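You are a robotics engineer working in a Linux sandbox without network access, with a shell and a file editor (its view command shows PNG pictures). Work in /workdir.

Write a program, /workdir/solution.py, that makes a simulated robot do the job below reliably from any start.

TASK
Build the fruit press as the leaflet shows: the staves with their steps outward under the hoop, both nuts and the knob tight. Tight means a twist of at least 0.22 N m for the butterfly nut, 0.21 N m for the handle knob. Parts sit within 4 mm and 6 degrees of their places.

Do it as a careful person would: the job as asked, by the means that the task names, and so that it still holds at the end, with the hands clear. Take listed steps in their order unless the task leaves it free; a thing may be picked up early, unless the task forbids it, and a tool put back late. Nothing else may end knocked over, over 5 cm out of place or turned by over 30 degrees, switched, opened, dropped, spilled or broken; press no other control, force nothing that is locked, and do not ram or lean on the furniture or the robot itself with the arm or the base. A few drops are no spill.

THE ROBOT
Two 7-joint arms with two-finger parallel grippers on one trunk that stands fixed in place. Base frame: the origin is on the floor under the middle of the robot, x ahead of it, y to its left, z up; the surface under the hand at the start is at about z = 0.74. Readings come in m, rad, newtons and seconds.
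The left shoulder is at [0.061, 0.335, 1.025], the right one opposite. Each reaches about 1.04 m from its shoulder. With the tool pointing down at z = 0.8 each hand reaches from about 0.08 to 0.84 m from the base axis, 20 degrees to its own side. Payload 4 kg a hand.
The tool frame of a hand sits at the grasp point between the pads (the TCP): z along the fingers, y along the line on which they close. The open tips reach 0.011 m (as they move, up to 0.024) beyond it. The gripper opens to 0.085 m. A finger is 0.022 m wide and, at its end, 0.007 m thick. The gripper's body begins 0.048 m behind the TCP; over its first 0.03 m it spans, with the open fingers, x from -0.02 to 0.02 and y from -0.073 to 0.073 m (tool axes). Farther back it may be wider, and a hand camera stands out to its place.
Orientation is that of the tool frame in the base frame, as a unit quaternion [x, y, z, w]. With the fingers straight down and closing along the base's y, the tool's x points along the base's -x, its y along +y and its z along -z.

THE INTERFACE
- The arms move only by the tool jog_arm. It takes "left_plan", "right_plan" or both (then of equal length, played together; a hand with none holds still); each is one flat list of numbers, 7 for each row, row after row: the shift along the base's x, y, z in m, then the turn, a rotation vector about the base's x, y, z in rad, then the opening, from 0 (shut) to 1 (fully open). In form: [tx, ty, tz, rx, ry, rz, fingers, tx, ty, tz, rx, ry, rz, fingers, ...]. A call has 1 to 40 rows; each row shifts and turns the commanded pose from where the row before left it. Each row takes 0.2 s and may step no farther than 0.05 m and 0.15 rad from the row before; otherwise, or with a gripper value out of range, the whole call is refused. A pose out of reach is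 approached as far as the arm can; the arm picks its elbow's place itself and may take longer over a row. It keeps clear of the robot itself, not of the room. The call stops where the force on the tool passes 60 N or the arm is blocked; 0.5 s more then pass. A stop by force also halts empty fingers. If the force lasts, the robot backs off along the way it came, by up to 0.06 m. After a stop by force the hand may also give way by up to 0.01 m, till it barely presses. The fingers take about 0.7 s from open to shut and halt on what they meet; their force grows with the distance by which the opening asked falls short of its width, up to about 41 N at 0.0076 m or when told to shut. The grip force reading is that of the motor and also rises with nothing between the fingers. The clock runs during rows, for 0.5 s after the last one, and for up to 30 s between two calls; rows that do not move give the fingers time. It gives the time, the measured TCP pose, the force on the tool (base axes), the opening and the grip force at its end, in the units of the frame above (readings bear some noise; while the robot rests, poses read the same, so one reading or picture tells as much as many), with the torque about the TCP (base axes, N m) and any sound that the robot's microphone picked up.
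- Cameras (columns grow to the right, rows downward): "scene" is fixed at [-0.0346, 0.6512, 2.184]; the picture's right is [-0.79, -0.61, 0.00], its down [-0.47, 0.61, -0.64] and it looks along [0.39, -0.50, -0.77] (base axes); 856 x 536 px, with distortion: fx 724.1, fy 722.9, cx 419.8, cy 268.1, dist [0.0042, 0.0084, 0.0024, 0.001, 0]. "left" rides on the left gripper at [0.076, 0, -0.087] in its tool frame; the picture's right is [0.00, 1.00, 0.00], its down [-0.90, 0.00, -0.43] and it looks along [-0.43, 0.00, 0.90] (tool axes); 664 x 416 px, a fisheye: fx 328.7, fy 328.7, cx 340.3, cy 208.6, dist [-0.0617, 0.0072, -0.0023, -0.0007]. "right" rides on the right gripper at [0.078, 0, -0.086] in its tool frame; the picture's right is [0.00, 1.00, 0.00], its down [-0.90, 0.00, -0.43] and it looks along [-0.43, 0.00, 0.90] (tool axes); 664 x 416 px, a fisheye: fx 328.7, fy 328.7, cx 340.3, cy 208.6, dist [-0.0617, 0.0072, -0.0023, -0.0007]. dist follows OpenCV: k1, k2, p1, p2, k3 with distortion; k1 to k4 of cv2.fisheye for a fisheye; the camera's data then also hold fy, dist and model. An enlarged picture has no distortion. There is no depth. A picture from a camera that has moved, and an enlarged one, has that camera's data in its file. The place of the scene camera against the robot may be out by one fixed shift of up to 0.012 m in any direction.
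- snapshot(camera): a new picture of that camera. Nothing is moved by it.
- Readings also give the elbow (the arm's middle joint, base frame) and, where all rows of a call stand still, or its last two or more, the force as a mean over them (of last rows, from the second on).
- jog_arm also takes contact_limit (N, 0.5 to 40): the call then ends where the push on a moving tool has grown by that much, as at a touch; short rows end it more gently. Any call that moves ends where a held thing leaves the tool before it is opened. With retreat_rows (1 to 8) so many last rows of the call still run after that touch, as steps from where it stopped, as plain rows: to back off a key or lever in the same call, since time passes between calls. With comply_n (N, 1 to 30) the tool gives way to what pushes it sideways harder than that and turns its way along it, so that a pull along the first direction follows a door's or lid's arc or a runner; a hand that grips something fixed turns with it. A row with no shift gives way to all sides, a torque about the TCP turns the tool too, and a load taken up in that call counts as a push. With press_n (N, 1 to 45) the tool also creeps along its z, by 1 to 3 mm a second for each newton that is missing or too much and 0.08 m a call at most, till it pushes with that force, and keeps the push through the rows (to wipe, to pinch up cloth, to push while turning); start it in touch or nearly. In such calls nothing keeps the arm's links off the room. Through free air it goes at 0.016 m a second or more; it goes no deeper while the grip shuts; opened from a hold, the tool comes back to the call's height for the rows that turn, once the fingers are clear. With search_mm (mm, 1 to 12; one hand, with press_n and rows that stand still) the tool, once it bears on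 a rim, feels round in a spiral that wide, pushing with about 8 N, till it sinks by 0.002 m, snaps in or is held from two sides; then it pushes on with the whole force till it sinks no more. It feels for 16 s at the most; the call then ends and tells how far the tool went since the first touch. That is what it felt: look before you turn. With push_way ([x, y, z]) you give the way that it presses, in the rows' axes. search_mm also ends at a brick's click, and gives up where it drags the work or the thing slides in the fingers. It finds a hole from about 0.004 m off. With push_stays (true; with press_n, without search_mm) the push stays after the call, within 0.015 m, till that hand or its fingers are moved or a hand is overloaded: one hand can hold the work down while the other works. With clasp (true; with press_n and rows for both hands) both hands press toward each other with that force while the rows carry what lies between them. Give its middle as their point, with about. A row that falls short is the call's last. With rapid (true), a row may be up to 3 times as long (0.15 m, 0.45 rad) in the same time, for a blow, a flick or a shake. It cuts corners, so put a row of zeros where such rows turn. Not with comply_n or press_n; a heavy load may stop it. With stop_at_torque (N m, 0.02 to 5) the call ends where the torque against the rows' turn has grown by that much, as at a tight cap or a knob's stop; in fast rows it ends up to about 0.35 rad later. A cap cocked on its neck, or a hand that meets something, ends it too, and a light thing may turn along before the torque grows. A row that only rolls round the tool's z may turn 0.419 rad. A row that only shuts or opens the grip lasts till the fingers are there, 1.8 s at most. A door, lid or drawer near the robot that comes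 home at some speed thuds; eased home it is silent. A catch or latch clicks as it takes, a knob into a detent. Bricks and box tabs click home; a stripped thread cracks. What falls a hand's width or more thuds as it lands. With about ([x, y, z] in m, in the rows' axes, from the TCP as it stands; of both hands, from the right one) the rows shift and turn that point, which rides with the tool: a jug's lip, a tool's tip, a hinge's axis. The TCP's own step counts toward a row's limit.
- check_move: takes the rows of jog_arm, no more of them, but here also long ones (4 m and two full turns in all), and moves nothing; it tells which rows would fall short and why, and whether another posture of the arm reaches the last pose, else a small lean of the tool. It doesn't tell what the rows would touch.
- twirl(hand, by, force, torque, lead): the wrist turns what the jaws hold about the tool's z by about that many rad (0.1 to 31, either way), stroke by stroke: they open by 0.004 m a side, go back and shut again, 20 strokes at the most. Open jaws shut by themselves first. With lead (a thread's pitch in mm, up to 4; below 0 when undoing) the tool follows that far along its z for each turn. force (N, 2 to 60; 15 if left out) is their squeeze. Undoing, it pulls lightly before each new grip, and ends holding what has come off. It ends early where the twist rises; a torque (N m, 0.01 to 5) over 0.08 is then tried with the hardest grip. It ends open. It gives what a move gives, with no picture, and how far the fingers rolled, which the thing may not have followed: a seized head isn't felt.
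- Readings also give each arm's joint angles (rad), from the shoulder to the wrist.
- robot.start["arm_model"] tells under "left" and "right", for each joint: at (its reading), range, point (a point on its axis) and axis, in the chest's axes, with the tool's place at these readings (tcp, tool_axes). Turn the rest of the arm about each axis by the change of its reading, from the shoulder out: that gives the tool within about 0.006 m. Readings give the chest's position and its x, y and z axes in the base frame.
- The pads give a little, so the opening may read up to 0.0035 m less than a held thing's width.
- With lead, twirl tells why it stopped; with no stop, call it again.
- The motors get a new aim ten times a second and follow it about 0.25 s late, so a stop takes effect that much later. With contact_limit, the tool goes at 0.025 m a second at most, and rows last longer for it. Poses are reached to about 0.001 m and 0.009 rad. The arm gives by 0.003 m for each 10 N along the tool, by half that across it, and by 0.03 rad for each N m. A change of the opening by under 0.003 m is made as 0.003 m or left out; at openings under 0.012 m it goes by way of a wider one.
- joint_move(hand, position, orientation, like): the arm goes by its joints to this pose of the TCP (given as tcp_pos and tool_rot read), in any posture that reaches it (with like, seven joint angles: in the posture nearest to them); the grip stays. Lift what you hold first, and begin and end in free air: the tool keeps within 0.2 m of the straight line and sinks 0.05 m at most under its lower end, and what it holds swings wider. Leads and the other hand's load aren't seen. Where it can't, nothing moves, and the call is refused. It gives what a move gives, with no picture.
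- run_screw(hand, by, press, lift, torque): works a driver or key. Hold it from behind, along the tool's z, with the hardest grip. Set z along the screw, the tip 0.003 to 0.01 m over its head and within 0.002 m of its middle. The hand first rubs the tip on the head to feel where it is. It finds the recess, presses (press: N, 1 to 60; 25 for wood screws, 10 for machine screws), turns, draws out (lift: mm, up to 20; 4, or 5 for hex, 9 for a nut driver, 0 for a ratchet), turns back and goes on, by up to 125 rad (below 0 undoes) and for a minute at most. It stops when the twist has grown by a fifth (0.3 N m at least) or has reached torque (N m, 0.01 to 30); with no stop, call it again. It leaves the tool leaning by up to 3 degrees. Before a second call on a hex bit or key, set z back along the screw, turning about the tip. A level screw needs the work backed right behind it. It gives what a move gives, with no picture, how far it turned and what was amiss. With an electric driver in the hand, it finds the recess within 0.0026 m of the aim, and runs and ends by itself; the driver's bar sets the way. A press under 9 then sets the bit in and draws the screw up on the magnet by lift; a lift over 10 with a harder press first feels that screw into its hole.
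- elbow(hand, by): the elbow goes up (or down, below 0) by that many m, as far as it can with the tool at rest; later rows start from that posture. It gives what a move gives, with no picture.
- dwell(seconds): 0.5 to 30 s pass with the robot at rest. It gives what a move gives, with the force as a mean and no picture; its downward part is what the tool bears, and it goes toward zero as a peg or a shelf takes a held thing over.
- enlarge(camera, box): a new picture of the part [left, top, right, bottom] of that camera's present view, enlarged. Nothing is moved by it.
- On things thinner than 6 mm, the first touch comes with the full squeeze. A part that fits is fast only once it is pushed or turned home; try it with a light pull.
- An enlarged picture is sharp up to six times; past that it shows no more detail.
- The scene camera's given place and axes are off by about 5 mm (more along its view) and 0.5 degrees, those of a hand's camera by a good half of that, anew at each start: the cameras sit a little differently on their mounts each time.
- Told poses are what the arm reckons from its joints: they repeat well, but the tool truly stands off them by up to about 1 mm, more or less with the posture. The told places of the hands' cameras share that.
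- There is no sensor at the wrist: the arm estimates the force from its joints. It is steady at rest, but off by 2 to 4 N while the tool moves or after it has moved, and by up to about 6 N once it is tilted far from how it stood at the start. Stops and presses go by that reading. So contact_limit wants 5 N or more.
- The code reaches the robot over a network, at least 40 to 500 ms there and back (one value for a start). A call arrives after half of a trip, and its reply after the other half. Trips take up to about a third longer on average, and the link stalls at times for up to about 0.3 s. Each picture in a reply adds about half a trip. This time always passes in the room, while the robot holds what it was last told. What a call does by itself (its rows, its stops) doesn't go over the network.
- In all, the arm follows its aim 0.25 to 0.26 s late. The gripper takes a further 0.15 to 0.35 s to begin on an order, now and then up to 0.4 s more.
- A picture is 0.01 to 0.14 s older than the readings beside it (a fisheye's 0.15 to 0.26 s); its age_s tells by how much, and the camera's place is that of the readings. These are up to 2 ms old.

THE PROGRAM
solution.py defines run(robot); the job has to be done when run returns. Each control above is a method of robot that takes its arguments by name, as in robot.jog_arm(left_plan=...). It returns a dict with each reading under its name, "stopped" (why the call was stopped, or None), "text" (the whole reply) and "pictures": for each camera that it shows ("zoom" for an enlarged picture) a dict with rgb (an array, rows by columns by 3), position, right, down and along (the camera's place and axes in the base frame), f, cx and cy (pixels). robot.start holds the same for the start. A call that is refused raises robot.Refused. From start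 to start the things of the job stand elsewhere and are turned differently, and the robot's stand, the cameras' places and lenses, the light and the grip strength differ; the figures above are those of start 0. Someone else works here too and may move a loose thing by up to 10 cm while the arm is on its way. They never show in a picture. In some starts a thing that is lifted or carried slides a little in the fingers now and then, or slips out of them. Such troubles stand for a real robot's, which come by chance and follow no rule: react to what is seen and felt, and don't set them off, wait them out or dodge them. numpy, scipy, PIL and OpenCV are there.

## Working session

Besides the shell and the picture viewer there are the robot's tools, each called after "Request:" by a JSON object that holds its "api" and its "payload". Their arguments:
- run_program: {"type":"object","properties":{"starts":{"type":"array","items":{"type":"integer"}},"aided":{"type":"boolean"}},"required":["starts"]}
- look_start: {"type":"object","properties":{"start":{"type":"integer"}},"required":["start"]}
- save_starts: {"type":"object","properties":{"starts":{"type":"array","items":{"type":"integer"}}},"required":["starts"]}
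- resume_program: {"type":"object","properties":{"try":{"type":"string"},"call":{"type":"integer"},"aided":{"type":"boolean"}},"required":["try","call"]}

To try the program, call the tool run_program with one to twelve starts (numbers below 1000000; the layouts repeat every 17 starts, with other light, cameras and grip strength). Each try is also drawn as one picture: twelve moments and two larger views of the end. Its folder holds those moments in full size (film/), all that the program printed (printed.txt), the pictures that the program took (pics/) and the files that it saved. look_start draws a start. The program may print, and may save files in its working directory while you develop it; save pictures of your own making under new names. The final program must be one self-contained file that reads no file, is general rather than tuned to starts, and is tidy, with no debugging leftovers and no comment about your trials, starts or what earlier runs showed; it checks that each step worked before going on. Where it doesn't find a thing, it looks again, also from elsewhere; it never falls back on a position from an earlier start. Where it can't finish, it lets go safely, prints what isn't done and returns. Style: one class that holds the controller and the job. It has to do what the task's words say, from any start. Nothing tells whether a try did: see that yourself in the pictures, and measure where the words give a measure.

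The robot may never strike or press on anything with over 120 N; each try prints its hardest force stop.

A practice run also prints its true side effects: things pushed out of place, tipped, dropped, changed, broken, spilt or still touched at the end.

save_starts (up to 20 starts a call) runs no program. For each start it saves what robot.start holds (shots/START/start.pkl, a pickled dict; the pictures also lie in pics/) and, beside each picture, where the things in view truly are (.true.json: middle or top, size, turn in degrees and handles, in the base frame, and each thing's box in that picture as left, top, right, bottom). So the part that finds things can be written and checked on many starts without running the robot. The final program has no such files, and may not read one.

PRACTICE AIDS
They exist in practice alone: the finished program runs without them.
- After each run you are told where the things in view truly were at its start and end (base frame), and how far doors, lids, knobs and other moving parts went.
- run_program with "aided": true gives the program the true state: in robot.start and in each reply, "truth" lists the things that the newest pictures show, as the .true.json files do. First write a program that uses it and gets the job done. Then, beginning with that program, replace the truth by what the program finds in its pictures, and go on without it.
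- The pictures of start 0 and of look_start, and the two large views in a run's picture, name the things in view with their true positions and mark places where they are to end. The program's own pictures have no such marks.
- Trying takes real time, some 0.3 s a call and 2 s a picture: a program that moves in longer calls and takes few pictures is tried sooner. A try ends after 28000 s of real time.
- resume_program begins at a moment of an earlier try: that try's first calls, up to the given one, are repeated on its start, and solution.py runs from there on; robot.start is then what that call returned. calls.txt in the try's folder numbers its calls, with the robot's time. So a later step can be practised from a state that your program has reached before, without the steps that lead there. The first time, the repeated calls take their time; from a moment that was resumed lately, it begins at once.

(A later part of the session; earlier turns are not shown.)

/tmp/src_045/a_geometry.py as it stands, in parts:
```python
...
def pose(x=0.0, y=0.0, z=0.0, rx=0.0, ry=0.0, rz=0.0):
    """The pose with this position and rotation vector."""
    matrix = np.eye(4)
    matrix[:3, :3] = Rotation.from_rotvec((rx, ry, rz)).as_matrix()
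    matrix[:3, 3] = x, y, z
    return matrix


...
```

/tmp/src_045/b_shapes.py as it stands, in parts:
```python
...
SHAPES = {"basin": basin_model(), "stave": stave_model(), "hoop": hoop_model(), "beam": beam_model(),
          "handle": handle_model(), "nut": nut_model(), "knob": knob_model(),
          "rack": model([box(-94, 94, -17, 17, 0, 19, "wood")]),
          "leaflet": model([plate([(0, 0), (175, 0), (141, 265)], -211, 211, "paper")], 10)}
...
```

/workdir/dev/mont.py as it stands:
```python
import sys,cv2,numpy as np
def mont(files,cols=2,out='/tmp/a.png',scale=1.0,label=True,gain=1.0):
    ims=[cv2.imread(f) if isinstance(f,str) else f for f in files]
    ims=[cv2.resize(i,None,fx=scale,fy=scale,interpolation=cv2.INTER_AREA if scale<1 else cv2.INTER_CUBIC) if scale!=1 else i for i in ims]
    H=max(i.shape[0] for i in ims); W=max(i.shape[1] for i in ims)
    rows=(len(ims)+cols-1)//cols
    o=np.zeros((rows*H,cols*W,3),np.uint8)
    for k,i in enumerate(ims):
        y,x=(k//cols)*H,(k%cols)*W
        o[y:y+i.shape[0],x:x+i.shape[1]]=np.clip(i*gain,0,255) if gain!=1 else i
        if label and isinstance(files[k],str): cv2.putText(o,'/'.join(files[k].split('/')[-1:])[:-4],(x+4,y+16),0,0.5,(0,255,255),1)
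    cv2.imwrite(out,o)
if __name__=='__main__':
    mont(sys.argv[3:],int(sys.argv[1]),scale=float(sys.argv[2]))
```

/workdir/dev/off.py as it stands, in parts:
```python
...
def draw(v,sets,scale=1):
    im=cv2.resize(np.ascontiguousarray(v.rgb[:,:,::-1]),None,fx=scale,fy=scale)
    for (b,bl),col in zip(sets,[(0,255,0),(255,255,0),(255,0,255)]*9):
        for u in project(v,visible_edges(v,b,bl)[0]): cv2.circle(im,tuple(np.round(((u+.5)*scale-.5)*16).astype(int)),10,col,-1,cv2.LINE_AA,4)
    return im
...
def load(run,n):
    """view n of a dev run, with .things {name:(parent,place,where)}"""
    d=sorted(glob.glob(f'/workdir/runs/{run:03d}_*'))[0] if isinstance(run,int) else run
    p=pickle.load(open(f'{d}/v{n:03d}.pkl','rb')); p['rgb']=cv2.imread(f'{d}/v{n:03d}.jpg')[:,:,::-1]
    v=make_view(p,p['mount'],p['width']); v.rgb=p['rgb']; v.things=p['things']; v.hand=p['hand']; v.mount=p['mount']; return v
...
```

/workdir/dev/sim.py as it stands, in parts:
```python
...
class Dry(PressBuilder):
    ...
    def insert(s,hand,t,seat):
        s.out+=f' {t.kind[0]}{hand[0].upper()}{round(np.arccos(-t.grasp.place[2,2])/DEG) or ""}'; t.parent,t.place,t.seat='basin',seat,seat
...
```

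```bash
cd /workdir; grep -n -E "SETBACK|FIT|gap |FELT|seat |ANYHOW" runs/049_start133/log.txt | cut -c1-170 | head -60
```

```text
18:    FIT stave 10 left 0.37
42:    gap stave 10 1.1
48:    seat stave 10 0.88 [ 0.  -0.   0.  -0.6  2.6  0.3]
49:    FIT stave 9 left 0.47
73:    gap stave 9 3.5
79:    seat stave 9 0.87 [ 0.1  0.   0.  -0.1  6.5  1.5]
80:    FIT stave 5 left 0.42
102:    SETBACK the stave 5 is not where it was
123:    ANYHOW stave 5 [0.519 0.34  0.749] [0.46 0.43 0.42 0.38 0.36] [ 0.521  0.39   0.747  1.564 -0.109  0.113]
127:    ANYHOW stave 5 [0.593 0.291 0.791] [0.52 0.39 0.38 0.36 0.36] [ 0.522  0.289  0.746 -1.572 -0.024 -0.021]
133:    ANYHOW stave 5 [ 0.42  -0.139  0.798] [0.29] [ 0.422 -0.135  0.748  0.008  0.057  2.854]
150:    ANYHOW stave 5 [0.52  0.339 0.751] [0.44 0.43 0.42 0.4  0.36] [ 0.521  0.391  0.748  0.175 -2.138  2.141]
154:    ANYHOW stave 5 [0.599 0.284 0.796] [0.41 0.38 0.34 0.34 0.32] [ 0.521  0.39   0.749  1.554  0.205 -0.202]
160:    ANYHOW stave 5 [ 0.414 -0.138  0.799] [0.25] [ 0.415 -0.138  0.749  0.021  0.14   2.874]
163:    FIT stave 4 left 0.41
204:    gap stave 4 1.2
210:    seat stave 4 0.85 [-0.   0.1  0.  -0.7  0.7  4.8]
211:    FIT stave 3 left 0.52
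235:    gap stave 3 3.7
241:    seat stave 3 0.89 [ 0.  -0.   0.  -0.8  2.5  1.7]
242:    FIT stave 2 left 0.52
266:    gap stave 2 2.6
272:    seat stave 2 0.94 [ 0.   0.1  0.  -0.9  2.1  2.2]
273:    FIT stave 1 left 0.42
297:    gap stave 1 1.0
303:    seat stave 1 0.86 [-0.   0.1  0.  -0.9 -4.6 -4.6]
304:    FIT stave 8 right 0.24
329:    gap stave 8 0.5
339:    FELT stave 8 True
341:    seat stave 8 0.79 [ 0.   0.   0.1 -1.  -1.5 -5.6]
342:    FIT stave 6 right 0.26
365:    gap stave 6 0.8
377:    FELT stave 6 True
379:    seat stave 6 0.72 [-0.1 -0.1  0.   0.1 -6.  -4.8]
380:    FIT stave 7 left 0.47
402:    gap stave 7 1.4
408:    seat stave 7 0.87 [ 0.   0.1  0.  -0.8 -0.1 -3.7]
409:    SETBACK no stave was found
428:    ANYHOW stave 5 [ 0.419 -0.137  0.801] [0.75] [ 0.418 -0.137  0.75   0.004 -0.007  2.851]
431:    FIT stave 5 right 0.27
452:    gap stave 5 1.8
458:    seat stave 5 0.9 [ 0.  -0.1 -0.   0.4  2.5  1.4]
459:    FIT hoop left 0.56
492:    gap hoop 0.4
498:    seat hoop 0.96 [-0.8  0.9  0.4  4.   3.9 -1.6]
499:    FIT beam right 1.16
526:    gap beam -0.3
532:    seat beam 0.78 [-0.1  0.   0.   1.3  1.3 -0.5]
533:    FIT nut 2 right 0.23
557:    gap nut 2 6.2
562:    stud gap 7.3 0 0 yaw -0.266
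570:    stud gap 4.8 0 0 yaw 2.874
578:    stud gap 2.3 0 0 yaw -0.264
586:    stud gap 1.7 0 0 yaw 2.935
594:    stud gap 1.1 0 0 yaw -0.165
602:    stud gap 0.4 0 0 yaw 3.032
610:    stud gap 0.0 0 0 yaw -0.064
618:    stud gap 0.0 1 0 yaw -0.679
626:    stud gap 0.0 2 0 yaw -0.812
628:    FIT nut 1 right 0.24
```

```bash
cd /workdir; grep -n -E "SETBACK|FIT|FELT|ANYHOW" runs/049_start140/log.txt | cut -c1-150 | head -70
```

```text
32:    FIT stave 1 left 1.1
62:    FIT stave 5 left 0.6
91:    FIT stave 2 left 1.42
103:    SETBACK the stave 2 left the fingers
124:    ANYHOW stave 2 [0.689 0.226 0.753] [0.5  0.45 0.4  0.36 0.35] [ 0.724  0.262  0.753  1.537 -0.65  -0.539]
128:    ANYHOW stave 2 [0.721 0.273 0.796] [0.5  0.48 0.42 0.41 0.4 ] [ 0.661  0.191  0.747 -1.364  0.407 -0.651]
132:    ANYHOW stave 2 [0.717 0.27  0.954] [0.61 0.61 0.6  0.59 0.58] [ 0.724  0.264  0.759  1.581 -0.674 -0.495]
135:    FIT stave 3 left 1.33
166:    FIT stave 4 left 1.19
188:    SETBACK the left hand fell short
209:    SETBACK the stave 4 is not where it was
228:    ANYHOW stave 4 [ 0.51  -0.25   0.748] [0.47 0.39 0.38 0.36 0.33] [ 0.488 -0.21   0.748 -0.317  1.923 -1.842]
234:    ANYHOW stave 4 [0.681 0.327 0.792] [0.19] [ 0.679  0.325  0.745 -0.026 -0.113  2.246]
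238:    ANYHOW stave 4 [0.559 0.073 0.798] [0.32] [ 0.561  0.071  0.748  0.007  0.013 -0.097]
255:    ANYHOW stave 4 [ 0.512 -0.255  0.75 ] [0.46 0.44 0.34 0.33 0.33] [ 0.488 -0.21   0.748 -0.308  1.92  -1.837]
261:    ANYHOW stave 4 [0.554 0.068 0.8  ] [0.33] [ 0.556  0.072  0.749  0.043  0.013 -0.122]
265:    ANYHOW stave 4 [0.674 0.322 0.797] [0.2] [0.678 0.324 0.745 0.094 0.175 2.242]
268:    FIT stave 6 left 0.42
280:    SETBACK the stave 6 left the fingers
301:    ANYHOW stave 4 [0.631 0.138 0.747] [0.66 0.62 0.52 0.5  0.43] [ 0.581  0.136  0.746 -1.224  1.184 -1.188]
309:    ANYHOW stave 6 [ 0.516 -0.261  0.749] [0.46 0.46 0.45 0.4  0.38] [ 0.488 -0.209  0.746  1.545  0.369  0.403]
315:    ANYHOW stave 6 [0.554 0.067 0.798] [0.38] [ 0.562  0.071  0.747 -0.01   0.007 -0.121]
319:    ANYHOW stave 6 [0.561 0.276 0.796] [0.23] [ 0.561  0.268  0.74  -0.    -0.     1.575]
336:    ANYHOW stave 6 [ 0.513 -0.255  0.749] [0.49 0.42 0.35 0.33 0.33] [ 0.488 -0.21   0.747 -0.37   1.931 -1.874]
356:    ANYHOW stave 6 [0.555 0.074 0.796] [0.38] [ 0.561  0.071  0.747 -0.035  0.009 -0.131]
360:    ANYHOW stave 6 [0.561 0.269 0.796] [0.36] [ 0.564  0.273  0.745 -0.061 -0.038  1.567]
363:    FIT stave 7 left 0.41
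394:    FIT stave 8 left 0.48
424:    FIT stave 10 left 0.36
455:    FIT stave 9 left 0.44
527:    SETBACK the right hand was stopped: stopped in row 1 (right hand): the force on the tool changed by as much as was asked; the commanded pose n
547:    SETBACK the right hand was stopped: stopped in row 1 (right hand): the force on the tool changed by as much as was asked; the commanded pose n
563:    SETBACK the right hand was stopped: stopped in row 1 (right hand): the force on the tool changed by as much as was asked; the commanded pose n
583:    SETBACK the right hand was stopped: stopped in row 1 (right hand): the force on the tool changed by as much as was asked; the commanded pose n
606:    SETBACK the right hand was stopped: stopped in row 3 (right hand): the arm was blocked (hand on something outside); the commanded pose is now 
610:    SETBACK the right hand was stopped: stopped in row 3 (right hand): the arm was blocked (hand on something outside); the commanded pose is now 
650:    SETBACK the stave 2 is not where it was
667:    ANYHOW stave 2 [ 0.604 -0.442  0.749] [0.45 0.44 0.36 0.34 0.34] [ 0.551 -0.444  0.756 -1.298  1.289 -1.082]
671:    ANYHOW stave 2 [ 0.557 -0.441  0.791] [0.46 0.44 0.41 0.4  0.38] [ 0.529 -0.446  0.755  1.166  1.267  1.262]
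675:    ANYHOW stave 2 [ 0.624 -0.438  0.791] [0.46 0.39 0.38 0.37 0.37] [ 0.551 -0.444  0.757 -1.297  1.293 -1.077]
683:    ANYHOW stave 6 [0.555 0.073 0.799] [0.76] [ 0.556  0.071  0.749 -0.008  0.003 -0.094]
702:    ANYHOW stave 2 [ 0.599 -0.441  0.756] [0.44 0.34 0.34 0.32 0.32] [ 0.552 -0.444  0.757 -1.302  1.291 -1.081]
706:    ANYHOW stave 2 [ 0.62  -0.439  0.791] [0.45 0.42 0.39 0.38 0.36] [ 0.552 -0.444  0.756 -1.281  1.298 -1.067]
710:    ANYHOW stave 2 [ 0.54  -0.443  0.791] [0.44 0.42 0.4  0.4  0.36] [ 0.629 -0.442  0.746  1.126 -1.135 -1.191]
713:    FIT stave 6 left 0.39
779:    FIT stave 4 left 0.19
811:    FELT stave 4 True
814:    SETBACK no stave was found
831:    ANYHOW stave 2 [ 0.603 -0.442  0.75 ] [0.48 0.44 0.44 0.42 0.4 ] [ 0.63  -0.44   0.752 -1.161 -1.215  1.285]
835:    ANYHOW stave 2 [ 0.557 -0.441  0.791] [0.46 0.44 0.36 0.33 0.32] [ 0.552 -0.442  0.752 -1.241  1.263 -1.126]
839:    ANYHOW stave 2 [ 0.624 -0.438  0.791] [0.48 0.42 0.4  0.35 0.34] [ 0.552 -0.444  0.756 -1.293  1.293 -1.075]
860:    ANYHOW stave 2 [ 0.582 -0.444  0.758] [0.4  0.38 0.35 0.34 0.34] [ 0.552 -0.443  0.752 -1.245  1.27  -1.111]
864:    ANYHOW stave 2 [ 0.62  -0.438  0.791] [0.38 0.36 0.36 0.34 0.31] [ 0.551 -0.443  0.752 -1.276  1.248 -1.139]
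868:    ANYHOW stave 2 [ 0.543 -0.448  0.791] [0.49 0.44 0.41 0.38 0.38] [ 0.551 -0.445  0.754  1.212  1.321  1.181]
871:    SETBACK no stave was found
888:    ANYHOW stave 2 [ 0.603 -0.442  0.747] [0.44 0.43 0.37 0.36 0.34] [ 0.551 -0.444  0.756 -1.304  1.289 -1.082]
892:    ANYHOW stave 2 [ 0.557 -0.441  0.791] [0.67 0.46 0.45 0.36 0.34] [ 0.631 -0.439  0.755 -1.178 -1.26   1.274]
913:    SETBACK the stave 2 is not where it was
934:    ANYHOW stave 2 [ 0.613 -0.441  0.753] [0.62 0.53 0.47 0.44 0.42] [ 0.637 -0.396  0.755 -0.525 -1.927  1.93 ]
955:    FIT stave 2 right 0.04
964:    SETBACK the fingers missed the stave 2
978:    FIT stave 2 right 0.04
987:    SETBACK the fingers missed the stave 2
1022:    FIT stave 2 right 0.35
1031:    SETBACK the fingers missed the stave 2
1045:    FIT stave 2 right 0.36
1054:    SETBACK the fingers missed the stave 2
1089:    FIT stave 2 right 0.35
1098:    SETBACK the fingers missed the stave 2
1112:    FIT stave 2 right 0.36
```

```bash
cd /workdir; sed -n 80,123p runs/049_start133/log.txt | grep -v "^#.*jog_a r" | cut -c1-140 | sed -n '12,26p;38,44p'; grep -n "SEARCH" runs/049_start133/log.txt runs/049_start140/log.txt | head; sed -n 186,210p runs/049_start140/log.txt | cut -c1-150
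```

```text
#73 t153 jog_a l n21  [0.4181, -0.135, 1.0375] F [-1.2, -0.1, -0.8] w 0.0036 q 0.7 0.8 -0.5 0.8 0.3 1.6 -0.8 el 1.33 
    v25 fit basin+2 ag 0.79 n 1852 d [ 0.6  0.7 -0.8  0.7 -0.1 -2.3]
#75 t159 jog_a l n22  [0.5209, 0.3729, 0.8855] F [0.3, -1.5, -0.2] w 0.0036 q -0.3 0.6 -0.3 1.7 0.2 0.9 -0.1 el 1.38 
    v26 fit stave 5+0 ag 0.19 n 144 d [ 0.  -0.   0.   0.   0.1  0.1]
    v26 fit stave 5+0 ag 0.06 n 143 d [-0.4 -0.  -0.7 -0.2 -1.8  0.1]
    v26 fit stave 5+0 ag 0.25 n 147 d [-0.4 -0.   8.  -0.2 -5.1  0.1]
#77 t161 jog_a l n2 {'contact_limit': 12} [0.5208, 0.3724, 0.8677] F [0.3, -0.9, -0.3] w 0.0036 q -0.3 0.6 -0.3 1.7 0.2 0.9 -0.1 el 1.38 
#78 t163 jog_a l n9 {'contact_limit': 6} [0.5207, 0.3719, 0.8614] F [0.3, -0.5, 0.3] w 0.0036 q -0.3 0.6 -0.3 1.7 0.2 0.9 -0.1 el 1.37 STOP 
#79 t164 jog_a l n1  [0.5209, 0.3719, 0.8614] F [0.4, -0.5, 0.2] w 0.0187 q -0.3 0.6 -0.3 1.7 0.2 0.9 -0.1 el 1.37 
#80 t166 jog_a l n5  [0.521, 0.3725, 0.9016] F [0.5, 0.4, -1.2] w 0.0187 q -0.3 0.5 -0.3 1.7 0.2 1.0 -0.1 el 1.39 
    v27 fit stave 5+0 ag 0.05 n 159 d [-2.9 -0.4 -0.1  0.  -0.1  0. ]
    SETBACK the stave 5 is not where it was
#82 t168 jog_a l n1  [0.521, 0.3725, 0.9014] F [0.4, 0.4, -1.2] w 0.0187 q -0.3 0.5 -0.3 1.7 0.2 1.0 -0.1 el 1.39 
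#84 t173 jog_a l n19  [0.4197, 0.4812, 1.08] F [-0.6, -1.5, -0.7] w 0.0187 q -0.4 0.2 0.1 1.5 -0.0 1.4 -1.2 el 1.44 
#85 t174 jog_a l n2  [0.4198, 0.4795, 1.0799] F [0.1, -1.4, -0.7] w 0.0187 q -0.4 0.2 0.1 1.5 -0.0 1.4 -1.2 el 1.44 
runs/049_start133/log.txt:117:SEARCH stave 5 views 28 33
runs/049_start133/log.txt:146:SEARCH stave 5 views 52 57
runs/049_start133/log.txt:424:SEARCH stave 5 views 111 116
runs/049_start140/log.txt:118:SEARCH stave 2 views 30 35
runs/049_start140/log.txt:224:SEARCH stave 4 views 71 76
runs/049_start140/log.txt:251:SEARCH stave 4 views 95 100
runs/049_start140/log.txt:295:SEARCH stave 4 views 121 126
runs/049_start140/log.txt:303:SEARCH stave 6 views 121 126
runs/049_start140/log.txt:332:SEARCH stave 6 views 151 156
runs/049_start140/log.txt:663:SEARCH stave 2 views 240 245
#166 t330 jog_a l n2  [0.5574, 0.0676, 0.8833] F [-0.5, 1.2, 12.2] w 0.0065 q 0.2 0.8 -0.6 1.3 0.5 1.2 -0.7 el 1.31 
#167 t331 jog_a l n2  [0.5592, 0.0677, 0.8825] F [2.8, -0.5, 22.0] w 0.0065 q 0.2 0.8 -0.6 1.3 0.5 1.2 -0.7 el 1.31 
    SETBACK the left hand fell short
#168 t332 jog_a l n1  [0.5592, 0.0678, 0.8825] F [2.7, -0.4, 21.9] w 0.0065 q 0.2 0.8 -0.6 1.3 0.5 1.2 -0.7 el 1.31 
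#169 t337 jog_a l n23  [0.4754, 0.0525, 1.0643] F [1.6, 0.3, -1.3] w 0.004 q 0.4 0.5 -0.3 1.2 0.1 1.5 -2.3 el 1.4 
#170 t338 jog_a l n2  [0.4793, 0.0503, 1.0796] F [0.7, 1.1, -1.3] w 0.004 q 0.4 0.5 -0.3 1.1 0.2 1.6 -2.3 el 1.4 
#172 t342 jog_a l n11  [0.6001, 0.2693, 1.0506] F [-0.2, 2.0, -0.6] w 0.004 q -0.0 0.6 -0.3 1.0 0.1 1.5 -1.8 el 1.37 
#174 t345 jog_a l n11  [0.4505, 0.4693, 1.08] F [-0.5, 0.7, -1.4] w 0.004 q -0.5 0.3 -0.2 1.5 0.1 1.4 -1.3 el 1.43 
#176 t347 jog_a r n3  [0.4199, -0.48, 1.0799] F [-0.7, 0.4, 0.8] w 0.0852 q -0.2 0.2 0.2 1.5 -0.0 1.4 -1.1 el 1.44 
#177 t348 jog_a r n2  [0.4199, -0.4798, 1.08] F [-0.1, 1.1, 0.8] w 0.0852 q -0.2 0.2 0.2 1.5 -0.0 1.4 -1.1 el 1.44 
#178 t351 jog_a r n14  [0.4801, -0.1002, 1.0799] F [0.7, -1.2, 1.8] w 0.0852 q 0.5 0.4 -0.1 1.2 0.0 1.5 -2.1 el 1.41 
#180 t355 jog_a r n11  [0.6007, -0.3303, 1.0502] F [-1.9, 1.9, -0.4] w 0.0852 q -0.0 0.6 -0.0 1.1 0.0 1.5 -1.6 el 1.38 
#182 t358 jog_a r n11  [0.4496, -0.4994, 1.0806] F [0.8, 0.5, 0.3] w 0.0852 q -0.4 0.3 0.1 1.4 -0.0 1.4 -1.1 el 1.43 
SURVEY edge 0.326 {'leaflet': [0.816, 0.12, -0.0], 'basin': [0.552, 0.016, -0.103], 'beam': [0.622, -0.238, 1.745], 'rack 1': [0.7, 0.298, 2.249], 'ra
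#184 t367 jog_a l n40  [0.4903, -0.2266, 0.8747] F [1.4, 1.4, -0.9] w 0.004 q 0.8 1.3 -0.9 0.4 0.9 1.6 1.5 el 1.16 
    v69 fit stave 4+0 ag 0.15 n 141 d [-0.   0.  -0.   0.3  0.  -0.2]
    v69 fit stave 4+0 ag 0.12 n 142 d [ -0.2   0.   -0.3   0.1 -21.1  -0.1]
    v69 fit stave 4+0 ag 0.11 n 142 d [-0.8  0.   6.9  0.2  1.9 -0.4]
#186 t369 jog_a l n2 {'contact_limit': 12} [0.4907, -0.2299, 0.8618] F [0.7, 1.1, 3.9] w 0.004 q 0.8 1.3 -0.9 0.4 0.9 1.6 1.5 el 1.15 
#187 t371 jog_a l n9 {'contact_limit': 6} [0.4905, -0.2299, 0.8617] F [1.3, 1.0, -0.6] w 0.0036 q 0.8 1.3 -0.9 0.4 0.9 1.6 1.5 el 1.15 STOP in row 4 (
#188 t372 jog_a l n1  [0.4903, -0.2288, 0.8616] F [1.3, 0.6, -1.8] w 0.0187 q 0.8 1.3 -0.9 0.4 0.9 1.6 1.5 el 1.15 
#189 t374 jog_a l n6  [0.4873, -0.2251, 0.9018] F [0.8, 0.8, -1.0] w 0.0187 q 0.8 1.2 -0.9 0.4 0.9 1.7 1.5 el 1.17 
    v70 fit stave 4+0 ag 0.05 n 207 d [ 0.  -0.1 -0.   0.   0.  -1.8]
    SETBACK the stave 4 is not where it was
#191 t375 jog_a l n1  [0.4873, -0.225, 0.9015] F [0.8, 0.8, -1.0] w 0.0187 q 0.8 1.2 -0.9 0.4 0.9 1.7 1.5 el 1.17 
```

```bash
cd /workdir/dev; cat > /tmp/v.py <<'EOF'
import sys; sys.path.insert(0,'/workdir/dev')
from off import *
ims=[]
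for d,n0,P in (('/workdir/runs/049_start133',34,pose(0.521,0.39,0.747,1.564,-0.109,0.113)),('/workdir/runs/049_start140',77,pose(0.488,-0.21,0.748,-0.317,1.923,-1.842))):
  for n in (n0+1,n0+3,n0+5):
    v=load(d,n); ims.append(draw(v,[([(SHAPES['stave'],P)],[])]))
mont(ims,3)
EOF
python3 /tmp/v.py
```

```text
(no output)
```

View /tmp/a.png

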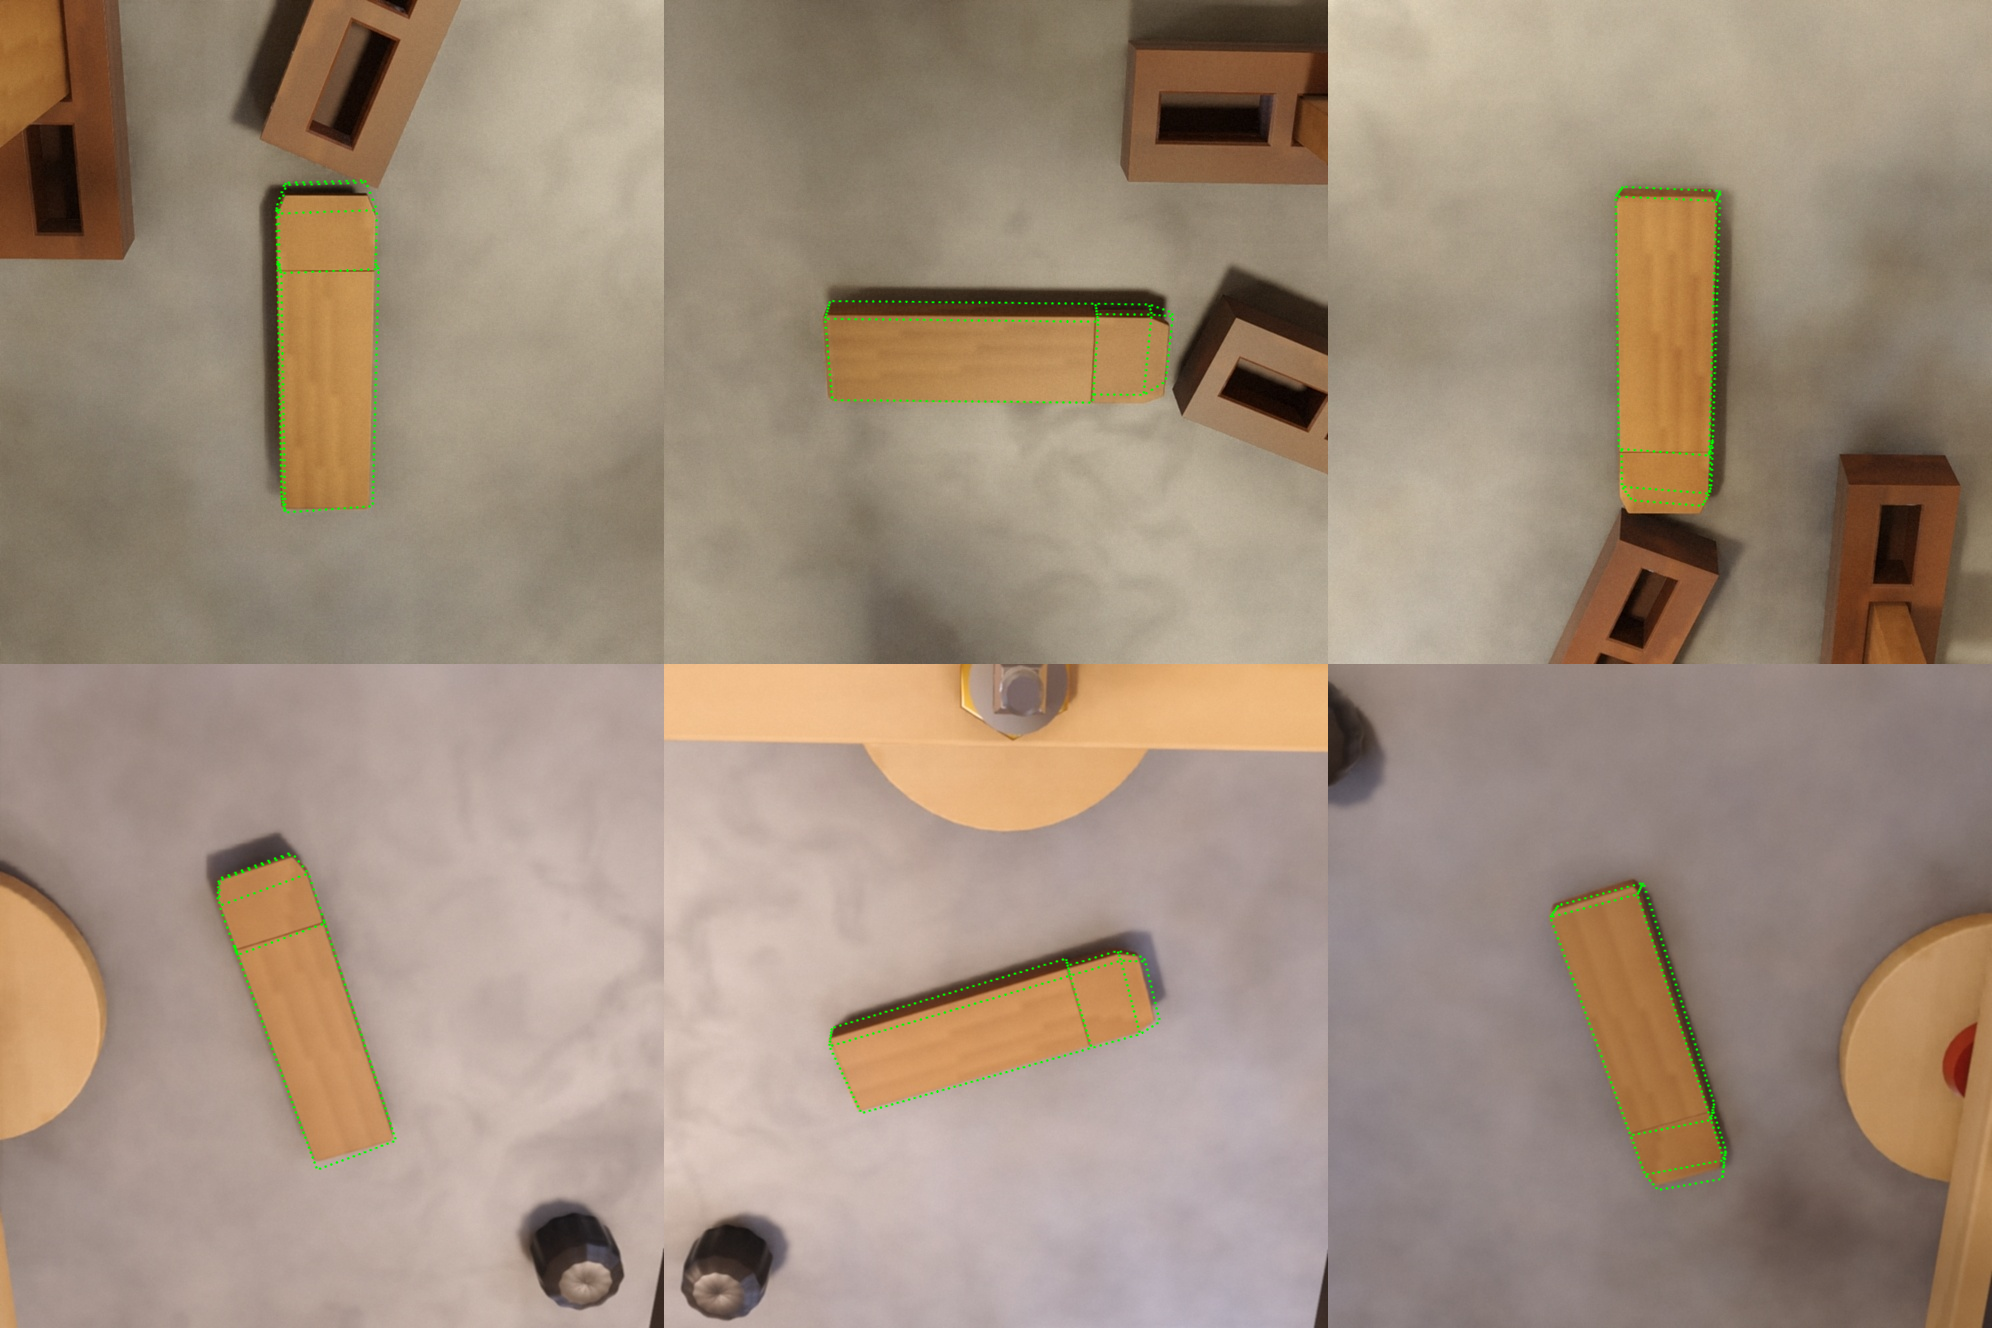

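```bash
cd /workdir; sed -n 166,187p runs/049_start140/log.txt | cut -c1-140 | tail -13; echo ...; sed -n 500,530p runs/049_start140/log.txt | cut -c1-170 | tail -24; echo ...; sed -n 596,650p runs/049_start140/log.txt | grep -v "jog_a l" | cut -c1-150 | sed -n '1,14p;26,50p'
```

```text
#160 t318 jog_a l n1  [0.6798, 0.3267, 0.8505] F [0.3, 1.4, 0.9] w 0.0065 q -0.1 0.9 -0.1 1.1 0.1 1.2 -2.3 el 1.28 
#161 t319 jog_a l n2  [0.6795, 0.3265, 0.8682] F [0.3, 1.5, 0.0] w 0.0065 q -0.1 0.9 -0.1 1.0 0.1 1.2 -2.3 el 1.29 
#162 t325 jog_a l n28  [0.5558, 0.0688, 1.039] F [0.2, 2.6, -1.1] w 0.0065 q 0.2 0.7 -0.7 1.0 0.4 1.6 -0.6 el 1.35 
    v61 fit basin+3 ag 0.82 n 1759 d [-0.   0.4 -1.6  0.7 -0.7 -2.7]
    v61 fit stave 4+0 ag 0.39 n 165 d [-0.   0.   0.  -4.1 -0.4  0.2]
    v61 fit stave 4+0 ag 0.53 n 165 d [-0.1 -0.  -0.1 -2.9 28.8 -0.4]
#164 t328 jog_a l n10  [0.5558, 0.0689, 0.8839] F [0.3, 0.6, 0.0] w 0.0065 q 0.2 0.8 -0.6 1.3 0.5 1.2 -0.7 el 1.31 
    v62 fit basin+3 ag 0.83 n 1189 d [-0.3 -0.3 -1.5  0.8 -0.4 -0.8]
    v62 fit stave 4+0 ag 0.39 n 135 d [-0.   0.   0.  -0.6 -0.5 -0.2]
    v62 fit stave 4+0 ag 0.41 n 136 d [-0.6 -0.  -0.6  0.2 -9.6 -0.7]
    align [ 0.2 -0.2  9.  -6.2 -3.6  1.8]
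#166 t330 jog_a l n2  [0.5574, 0.0676, 0.8833] F [-0.5, 1.2, 12.2] w 0.0065 q 0.2 0.8 -0.6 1.3 0.5 1.2 -0.7 el 1.31 
#167 t331 jog_a l n2  [0.5592, 0.0677, 0.8825] F [2.8, -0.5, 22.0] w 0.0065 q 0.2 0.8 -0.6 1.3 0.5 1.2 -0.7 el 1.31 
...
#496 t962 jog_a l n9 {'contact_limit': 6} [0.4753, -0.2035, 0.7801] F [0.3, 0.7, -0.2] w 0.0281 q 0.7 1.3 -1.0 0.6 0.9 1.5 -0.1 el 1.12 STOP in row 4 (left hand): limit w
#497 t963 jog_a l n1  [0.4753, -0.2035, 0.78] F [0.3, 0.4, -0.6] w 0.04 q 0.7 1.3 -1.0 0.6 0.9 1.5 -0.1 el 1.12 
#498 t965 jog_a l n5  [0.4748, -0.2031, 0.8202] F [0.7, 0.2, -2.1] w 0.04 q 0.7 1.3 -1.0 0.6 0.9 1.6 -0.1 el 1.14 
    v199 fit stave 2+0 ag 0.35 n 155 d [-0.1 -0.  -0.2  0.6 -5.5  2.4]
#500 t973 jog_a l n35  [0.4196, 0.4785, 1.0796] F [1.6, 0.6, -1.3] w 0.04 q -1.0 0.3 -0.7 1.5 0.2 1.4 -1.4 el 1.43 
#501 t974 jog_a l n2  [0.4205, 0.4801, 1.0801] F [1.8, 1.4, -2.2] w 0.04 q -1.0 0.3 -0.7 1.5 0.2 1.4 -1.4 el 1.43 
#502 t976 jog_a r n2  [0.4196, -0.4802, 1.0802] F [0.8, -1.4, -0.3] w 0.0852 q -0.3 0.2 0.1 1.5 -0.0 1.4 -1.2 el 1.44 
#503 t979 jog_a r n12  [0.4917, -0.2321, 0.9564] F [1.8, -1.9, 0.2] w 0.0464 q 0.5 0.5 -0.2 1.8 0.8 1.1 -2.1 el 1.4 
    v200 fit stave 2+0 ag 0.44 n 157 d [  0.2   1.5   1.7 -36.3 -12.5  -1.4]
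#505 t981 jog_a r n6  [0.4908, -0.2311, 0.8691] F [1.2, -0.3, 0.8] w 0.0464 q 0.5 0.6 -0.1 1.9 0.8 1.0 -2.3 el 1.37 
    v201 fit stave 2+0 ag 0.41 n 157 d [  0.1   1.8   1.  -43.2  -1.9  -1.2]
#507 t984 jog_a r n6  [0.4912, -0.2315, 0.8056] F [1.7, 1.3, 0.8] w 0.0464 q 0.5 0.7 -0.1 1.9 0.9 0.8 -2.4 el 1.35 
    v202 fit stave 2+0 ag 0.37 n 143 d [ -0.1   2.6  -0.5 -19.8  25.7  12.2]
#509 t986 jog_a r n3 {'contact_limit': 12} [0.4919, -0.233, 0.772] F [1.0, 0.3, 1.9] w 0.0464 q 0.5 0.8 -0.1 1.9 0.9 0.7 -2.4 el 1.33 
#510 t988 jog_a r n1  [0.4922, -0.2328, 0.7723] F [0.9, 0.1, 1.9] w 0.0281 q 0.5 0.8 -0.1 1.9 0.9 0.7 -2.4 el 1.33 
#511 t990 jog_a r n2  [0.4917, -0.2325, 0.7899] F [1.8, 0.9, 0.0] w 0.0281 q 0.5 0.7 -0.1 1.9 0.9 0.7 -2.4 el 1.34 
#512 t998 jog_a r n40  [0.4798, -0.2419, 0.823] F [0.7, -1.0, 10.3] w 0.0281 q 0.5 1.0 -0.5 1.9 1.3 1.4 0.2 el 1.27 
    v203 fit stave 2+0 ag 0.41 n 112 d [ 0.2  0.1  0.1  0.1  0.9 -0.7]
    v203 fit stave 2+0 ag 0.47 n 112 d [ 1.5 -0.  -0.3  0.3  4.9 -0.4]
#514 t1000 jog_a r n2 {'contact_limit': 12} [0.481, -0.2426, 0.8218] F [1.8, 0.0, -1.1] w 0.0281 q 0.5 1.0 -0.5 1.9 1.3 1.4 0.2 el 1.27 STOP in row 1 (right hand): limit 
    SETBACK the right hand was stopped: stopped in row 1 (right hand): the force on the tool changed by as much as was asked; the commanded pose now lies on the row's lin
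#515 t1001 jog_a l n1  [0.4202, 0.4801, 1.0802] F [1.6, 0.8, -1.4] w 0.04 q -1.0 0.3 -0.7 1.5 0.2 1.4 -1.4 el 1.43 
#516 t1002 jog_a r n1  [0.4799, -0.2418, 0.8219] F [2.0, 0.4, -0.3] w 0.0281 q 0.5 0.9 -0.5 1.9 1.3 1.4 0.2 el 1.27 
#517 t1010 jog_a r n39  [0.6102, -0.1407, 1.0305] F [0.1, 0.3, 1.2] w 0.0281 q 0.3 0.7 -0.2 0.9 0.1 1.6 -2.0 el 1.35 
...
    v231 fit stave 2+0 ag 0.28 n 112 d [ 0.2  0.   0.2  0.   1.4 -0.1]
    v231 fit stave 2+0 ag 0.53 n 112 d [ 0.5  0.   0.1 -0.  10.3  0.1]
    v231 fit stave 2+0 ag 0.50 n 112 d [  4.3  -0.1  -1.6  -0.2 -51.5   0.4]
    v231 fit stave 2+0 ag 0.50 n 114 d [ 0.5  0.  -0.8 -0.  55.9 -0.1]
    v231 fit stave 2+0 ag 0.81 n 114 d [  1.7  -0.1  -4.2   0.6 155.3  -1. ]
    v231 fit stave 2+0 ag 0.71 n 114 d [ -0.    0.   -4.8  -0.1 226.1   0.2]
    v231 fit stave 2+0 ag 0.59 n 136 d [ -0.1   0.   -2.1  -0.3 331.7   0.6]
    v231 fit stave 2+0 ag 0.39 n 167 d [ -0.5   0.   -1.1  -0.2 458.    0.1]
    v231 fit stave 2+0 ag 0.40 n 167 d [ -0.2   0.   -2.2  -0.1 459.3  -0.1]
#598 t1153 jog_a r n5 {'contact_limit': 12} [0.5703, -0.457, 0.819] F [1.3, 0.4, 1.4] w 0.0281 q -0.8 1.0 -0.0 1.6 -1.0 1.2 -0.6 el 1.25 STOP in row 3
    SETBACK the right hand was stopped: stopped in row 3 (right hand): the arm was blocked (hand on something outside); the commanded pose is now the 
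#600 t1155 jog_a r n1  [0.5703, -0.457, 0.819] F [1.2, 0.6, 1.3] w 0.0281 q -0.8 1.0 -0.0 1.6 -1.0 1.2 -0.6 el 1.25 
#601 t1156 jog_a r n19  [0.5701, -0.4565, 0.8336] F [1.8, 1.2, 0.5] w 0.0281 q -0.8 1.0 -0.0 1.6 -1.0 1.2 -0.6 el 1.26 STOP in row 3 (right hand): the
    SETBACK the right hand was stopped: stopped in row 3 (right hand): the arm was blocked (hand on something outside); the commanded pose is now the 
      TEXT stops so far: 2
#615 t1177 joint l n0 {'position': [0.4215559401242285, 0.4742278779477993, 1.0691368487877781], 'like': [-0.6000000000000001, 0.238, -0.2974999999999
      TEXT stops so far: 2
#616 t1179 joint l n0 {'position': [0.4224113251483753, 0.47390202475505583, 1.0720379894627734], 'like': [-0.5, 0.222, -0.16499999999999992, 1.52525,
      TEXT stops so far: 2
#617 t1180 joint l n0 {'position': [0.42342372859700256, 0.47377743634668035, 1.0762927891931127], 'like': [-0.4, 0.20600000000000002, -0.032499999999
      TEXT stops so far: 2
#618 t1181 joint l n0 {'position': [0.42455951138249903, 0.47385282500964687, 1.0817450351607487], 'like': [-0.3, 0.19, 0.1, 1.53, -0.02, 1.42, -1.15]
      TEXT stops so far: 2
#620 t1185 jog_a r n9  [0.4202, -0.4799, 1.0795] F [2.3, 0.7, 0.0] w 0.0281 q -0.1 0.2 0.3 1.5 -0.1 1.4 -1.1 el 1.44 
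#621 t1186 jog_a r n2  [0.4206, -0.48, 1.0805] F [2.3, 0.3, -0.1] w 0.0281 q -0.1 0.2 0.3 1.5 -0.1 1.4 -1.1 el 1.44 
SURVEY edge 0.326 {'leaflet': [0.816, 0.12, -0.0], 'basin': [0.55, 0.017, -0.094], 'beam': [0.622, -0.238, 1.745], 'rack 1': [0.699, 0.299, 2.248], 'r
#630 t1206 jog_a r n22  [0.5914, -0.4408, 0.8132] F [0.9, 0.4, 0.4] w 0.0281 q -0.2 0.8 -0.0 1.5 0.0 0.9 0.2 el 1.32 
    v238 fit stave 2+0 ag 0.77 n 114 d [ 0.   0.   0.   0.2  0.5 -0.7]
    v238 fit stave 2+0 ag 0.76 n 114 d [ 0.   0.  -0.2  0.1 10.4 -0.2]
#632 t1208 jog_a r n2 {'contact_limit': 12} [0.5917, -0.4403, 0.7943] F [-1.0, 0.1, 0.7] w 0.0281 q -0.2 0.8 -0.0 1.5 0.0 0.8 0.2 el 1.31 
#633 t1210 jog_a r n9 {'contact_limit': 6} [0.5926, -0.4402, 0.7913] F [0.5, -0.6, 0.2] w 0.0281 q -0.2 0.8 -0.0 1.5 0.0 0.8 0.2 el 1.31 STOP in row 4
#634 t1211 jog_a r n1  [0.5926, -0.4402, 0.7913] F [0.5, -0.6, 0.7] w 0.04 q -0.2 0.8 -0.0 1.5 0.0 0.8 0.2 el 1.31 
#635 t1212 jog_a r n5  [0.5923, -0.4405, 0.8319] F [0.1, -0.9, -1.7] w 0.04 q -0.2 0.8 -0.0 1.4 0.0 0.9 0.2 el 1.33 
    v239 fit stave 2+0 ag 0.32 n 157 d [ 1.5 -0.3 -0.1 -4.5 39.9  2.2]
    SETBACK the stave 2 is not where it was
```

```bash
cd /workdir; n=$(grep -n "FIT beam" runs/049_start136/log.txt | head -1 | cut -d: -f1); sed -n "$n,\$p" runs/049_start136/log.txt | grep -E "FIT|SETB|gap beam|rest|fit beam|align|ANYHOW|seat" | cut -c1-110 | head -90
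```

```text
    FIT beam right 1.06
    v83 fit beam+0 ag 0.90 n 784 d [ 3.2  0.1 -0.6 -0.4 -0.4 -2.8]
    v84 fit beam+0 ag 0.89 n 786 d [-0.6  0.6 -0.8 -0.3 -0.7  0.2]
    v85 fit beam+0 ag 0.79 n 696 d [ 0.3 -0.4 -0.3 -0.3 -0.1  1.3]
    v86 fit beam+0 ag 0.83 n 436 d [-0.7 -0.1  0.2  2.9 -0.7  3.3]
    v86 fit beam+0 ag 0.84 n 430 d [-0.8 -0.   0.2  1.6 -7.5  3.1]
    v87 fit beam+0 ag 0.86 n 436 d [-0.1 -0.   0.   0.4 -1.   0.2]
    v87 fit beam+0 ag 0.85 n 431 d [-0.1 -0.   0.   0.5 -5.5  0.1]
    align [-0.9 -1.   9.  -6.4  2.3 -7.1]
    rest 37.7
    gap beam 37.7
    v88 fit beam+0 ag 0.84 n 436 d [ 0.   0.  -0.  -0.1 -1.2 -0.8]
    v88 fit beam+0 ag 0.85 n 428 d [ 0.   0.  -0.1  0.1 -8.  -1. ]
    align [ 1.7  0.5  3.1  2.4 -4.9  0.3]
    v89 fit beam+0 ag 0.86 n 432 d [-0.   0.  -0.   0.1 -1.  -0. ]
    v89 fit beam+0 ag 0.86 n 429 d [-0.   0.  -0.1  0.4 -6.6 -0.2]
    align [-0.9 -0.6  0.9  2.6  5.8  1.3]
    rest 33.2
    gap beam 26.4
    v90 fit beam+0 ag 0.49 n 422 d [ 0.4 -0.2 -0.1 -0.3 -0.5 -7.1]
    v90 fit beam+0 ag 0.52 n 418 d [  0.4  -0.2  -0.   -0.5 -17.8  -7.3]
    v91 fit beam+0 ag 0.52 n 423 d [ 0.1 -0.  -0.  -0.3 -0.3 -4. ]
    v91 fit beam+0 ag 0.54 n 420 d [  0.1  -0.   -0.    0.2 -11.3  -2.6]
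    align [ 0.6  1.2  8.9 -1.9 -1.5 12.8]
    v92 fit beam+0 ag 0.55 n 422 d [ 0.  -0.  -0.1  0.1 -0.1 -0.5]
    v92 fit beam+0 ag 0.55 n 420 d [-0.  -0.  -0.1  0.3 -6.5  0.3]
    align [-0.1  0.1  0.1  6.7  1.7  0.5]
    rest 33.1
    gap beam 26.5
    v93 fit beam+0 ag 0.58 n 421 d [-0.1 -0.  -0.   0.1 -0.3 -0.2]
    v93 fit beam+0 ag 0.56 n 420 d [ -0.1  -0.    0.    0.6 -10.7   1.1]
    SETBACK the beam did not go in
    v100 fit beam+0 ag 0.55 n 421 d [-0.  -0.1  0.1 -0.5 -0.1 -0.6]
    v100 fit beam+0 ag 0.53 n 419 d [ -0.   -0.    0.3  -0.2 -11.4   0.8]
    v101 fit beam+0 ag 0.89 n 711 d [ -2.2   0.6  -0.6   0.4  -0.4 -10.1]
    FIT beam right 0.74
    v108 fit beam+0 ag 0.92 n 782 d [-0.6  0.8 -0.7  0.3 -0.7 -2. ]
    v109 fit beam+0 ag 0.89 n 782 d [-0.4  0.3 -0.6  0.4 -0.7  0.6]
    v110 fit beam+0 ag 0.89 n 693 d [-0.1 -0.6 -0.7  0.4 -0.2 -0.5]
    v111 fit beam+0 ag 0.81 n 441 d [-0.7 -0.1 -0.1  1.9 -0.5 -0.5]
    v111 fit beam+0 ag 0.81 n 438 d [-0.8 -0.1 -0.2  1.2 -6.2 -0.8]
    v112 fit beam+0 ag 0.81 n 440 d [-0.1  0.  -0.1  0.4 -0.7 -0.1]
    v112 fit beam+0 ag 0.80 n 438 d [-0.1  0.  -0.2  0.5 -4.4 -0.2]
    align [ 0.  -0.4  8.5 -1.7 -1.3 -5.9]
    rest 37.6
    gap beam 37.6
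    v113 fit beam+0 ag 0.83 n 436 d [-0.   0.  -0.1  0.5 -0.9  2.1]
    v113 fit beam+0 ag 0.81 n 436 d [-0.   0.  -0.2  0.8 -5.6  1.9]
    align [ 0.8  0.3  3.9  1.8 -2.8  0.4]
    rest 33.2
    gap beam 26.2
    v114 fit beam+0 ag 0.37 n 428 d [ 0.2  0.1 -0.2  1.6 -0.4  5.5]
    v114 fit beam+0 ag 0.58 n 426 d [  0.3   0.1  -0.2   1.8 -31.    6.6]
    v114 fit beam+0 ag 0.54 n 453 d [  0.8   0.    2.4   0.4 -27.8  -1.6]
    v114 fit beam+0 ag 0.49 n 426 d [-0.2 -0.2 -0.1 -0.9 26.5 -8.5]
    v114 fit beam+0 ag 0.34 n 472 d [  1.2   0.   -3.   -0.1 132.2  -0.9]
    v114 fit beam+0 ag 0.25 n 504 d [  2.5  -0.1  -5.7  -0.5 222.2  -1.5]
    v114 fit beam+0 ag 0.25 n 518 d [ -0.3   0.   -4.3   0.5 353.5   1.7]
    v114 fit beam+0 ag 0.23 n 560 d [  2.   -0.1   1.5   1.1 443.4   0.4]
    v114 fit beam+0 ag 0.28 n 501 d [  4.   -0.    2.1   0.8 521.9  -0.6]
    align [-0.8 -1.3  9.1  3.9 35.6  3.7]
    v115 fit beam+0 ag 0.49 n 431 d [ 0.  -0.   0.   0.9 -0.4 -2.7]
    v115 fit beam+0 ag 0.81 n 429 d [  0.1  -0.1   0.1  -0.5 -46.4  -6.1]
    align [-2.7 -0.3  1.4 -4.8 43.3  8.1]
    v116 fit beam+0 ag 0.83 n 428 d [-0.  -0.   0.  -0.1 -0.9 -0.5]
    v116 fit beam+0 ag 0.82 n 428 d [ 0.  -0.  -0.   0.  -5.8 -0.6]
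    align [-0.3 -0.2  0.1  0.3  3.6  4.7]
    rest 37.3
    gap beam 37.3
    SETBACK the beam did not go in
    v123 fit beam+0 ag 0.80 n 428 d [-0.1  0.  -0.  -0.2 -0.6 -0.6]
    v123 fit beam+0 ag 0.81 n 427 d [-0.1  0.  -0.1 -0.2 -4.2 -0.7]
    v124 fit beam+0 ag 0.82 n 673 d [ 1.3  0.8 -0.7  0.3 -0.2 -3. ]
    FIT beam right 0.73
    v131 fit beam+0 ag 0.91 n 782 d [-0.7  1.1 -0.7  0.2 -0.6 -1.5]
    v132 fit beam+0 ag 0.91 n 787 d [-0.3  0.2 -0.8  0.2 -0.7  0.7]
    v133 fit beam+0 ag 0.85 n 697 d [-0.1 -0.1 -0.5  0.2 -0.2  0.4]
    v134 fit beam+0 ag 0.78 n 433 d [-0.6 -0.  -0.   3.2 -0.9 -1.7]
    v134 fit beam+0 ag 0.80 n 433 d [-0.7 -0.  -0.1  2.5 -8.4 -2. ]
    v135 fit beam+0 ag 0.84 n 432 d [-0.  -0.  -0.   2.1 -0.8 -0.3]
    v135 fit beam+0 ag 0.84 n 432 d [-0.1 -0.  -0.1  2.  -5.  -0.5]
    align [ 0.1 -0.5  9.2  3.8  1.1 -6. ]
    rest 37.8
    gap beam 37.8
    v136 fit beam+0 ag 0.87 n 431 d [-0.   0.  -0.1 -0.2 -0.3  2.9]
    v136 fit beam+0 ag 0.87 n 431 d [-0.   0.  -0.2 -0.  -1.8  2.8]
    align [ 0.8  2.   4.3 -0.7  0.8 -0.7]
    v137 fit beam+0 ag 0.85 n 431 d [-0.   0.  -0.1 -0.5 -0.2  0.2]
    v137 fit beam+0 ag 0.84 n 431 d [-0.   0.  -0.1 -0.3 -1.4  0.2]
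    align [ 0.5 -0.5 -0.2 -0.8  0.6 -2.7]
```

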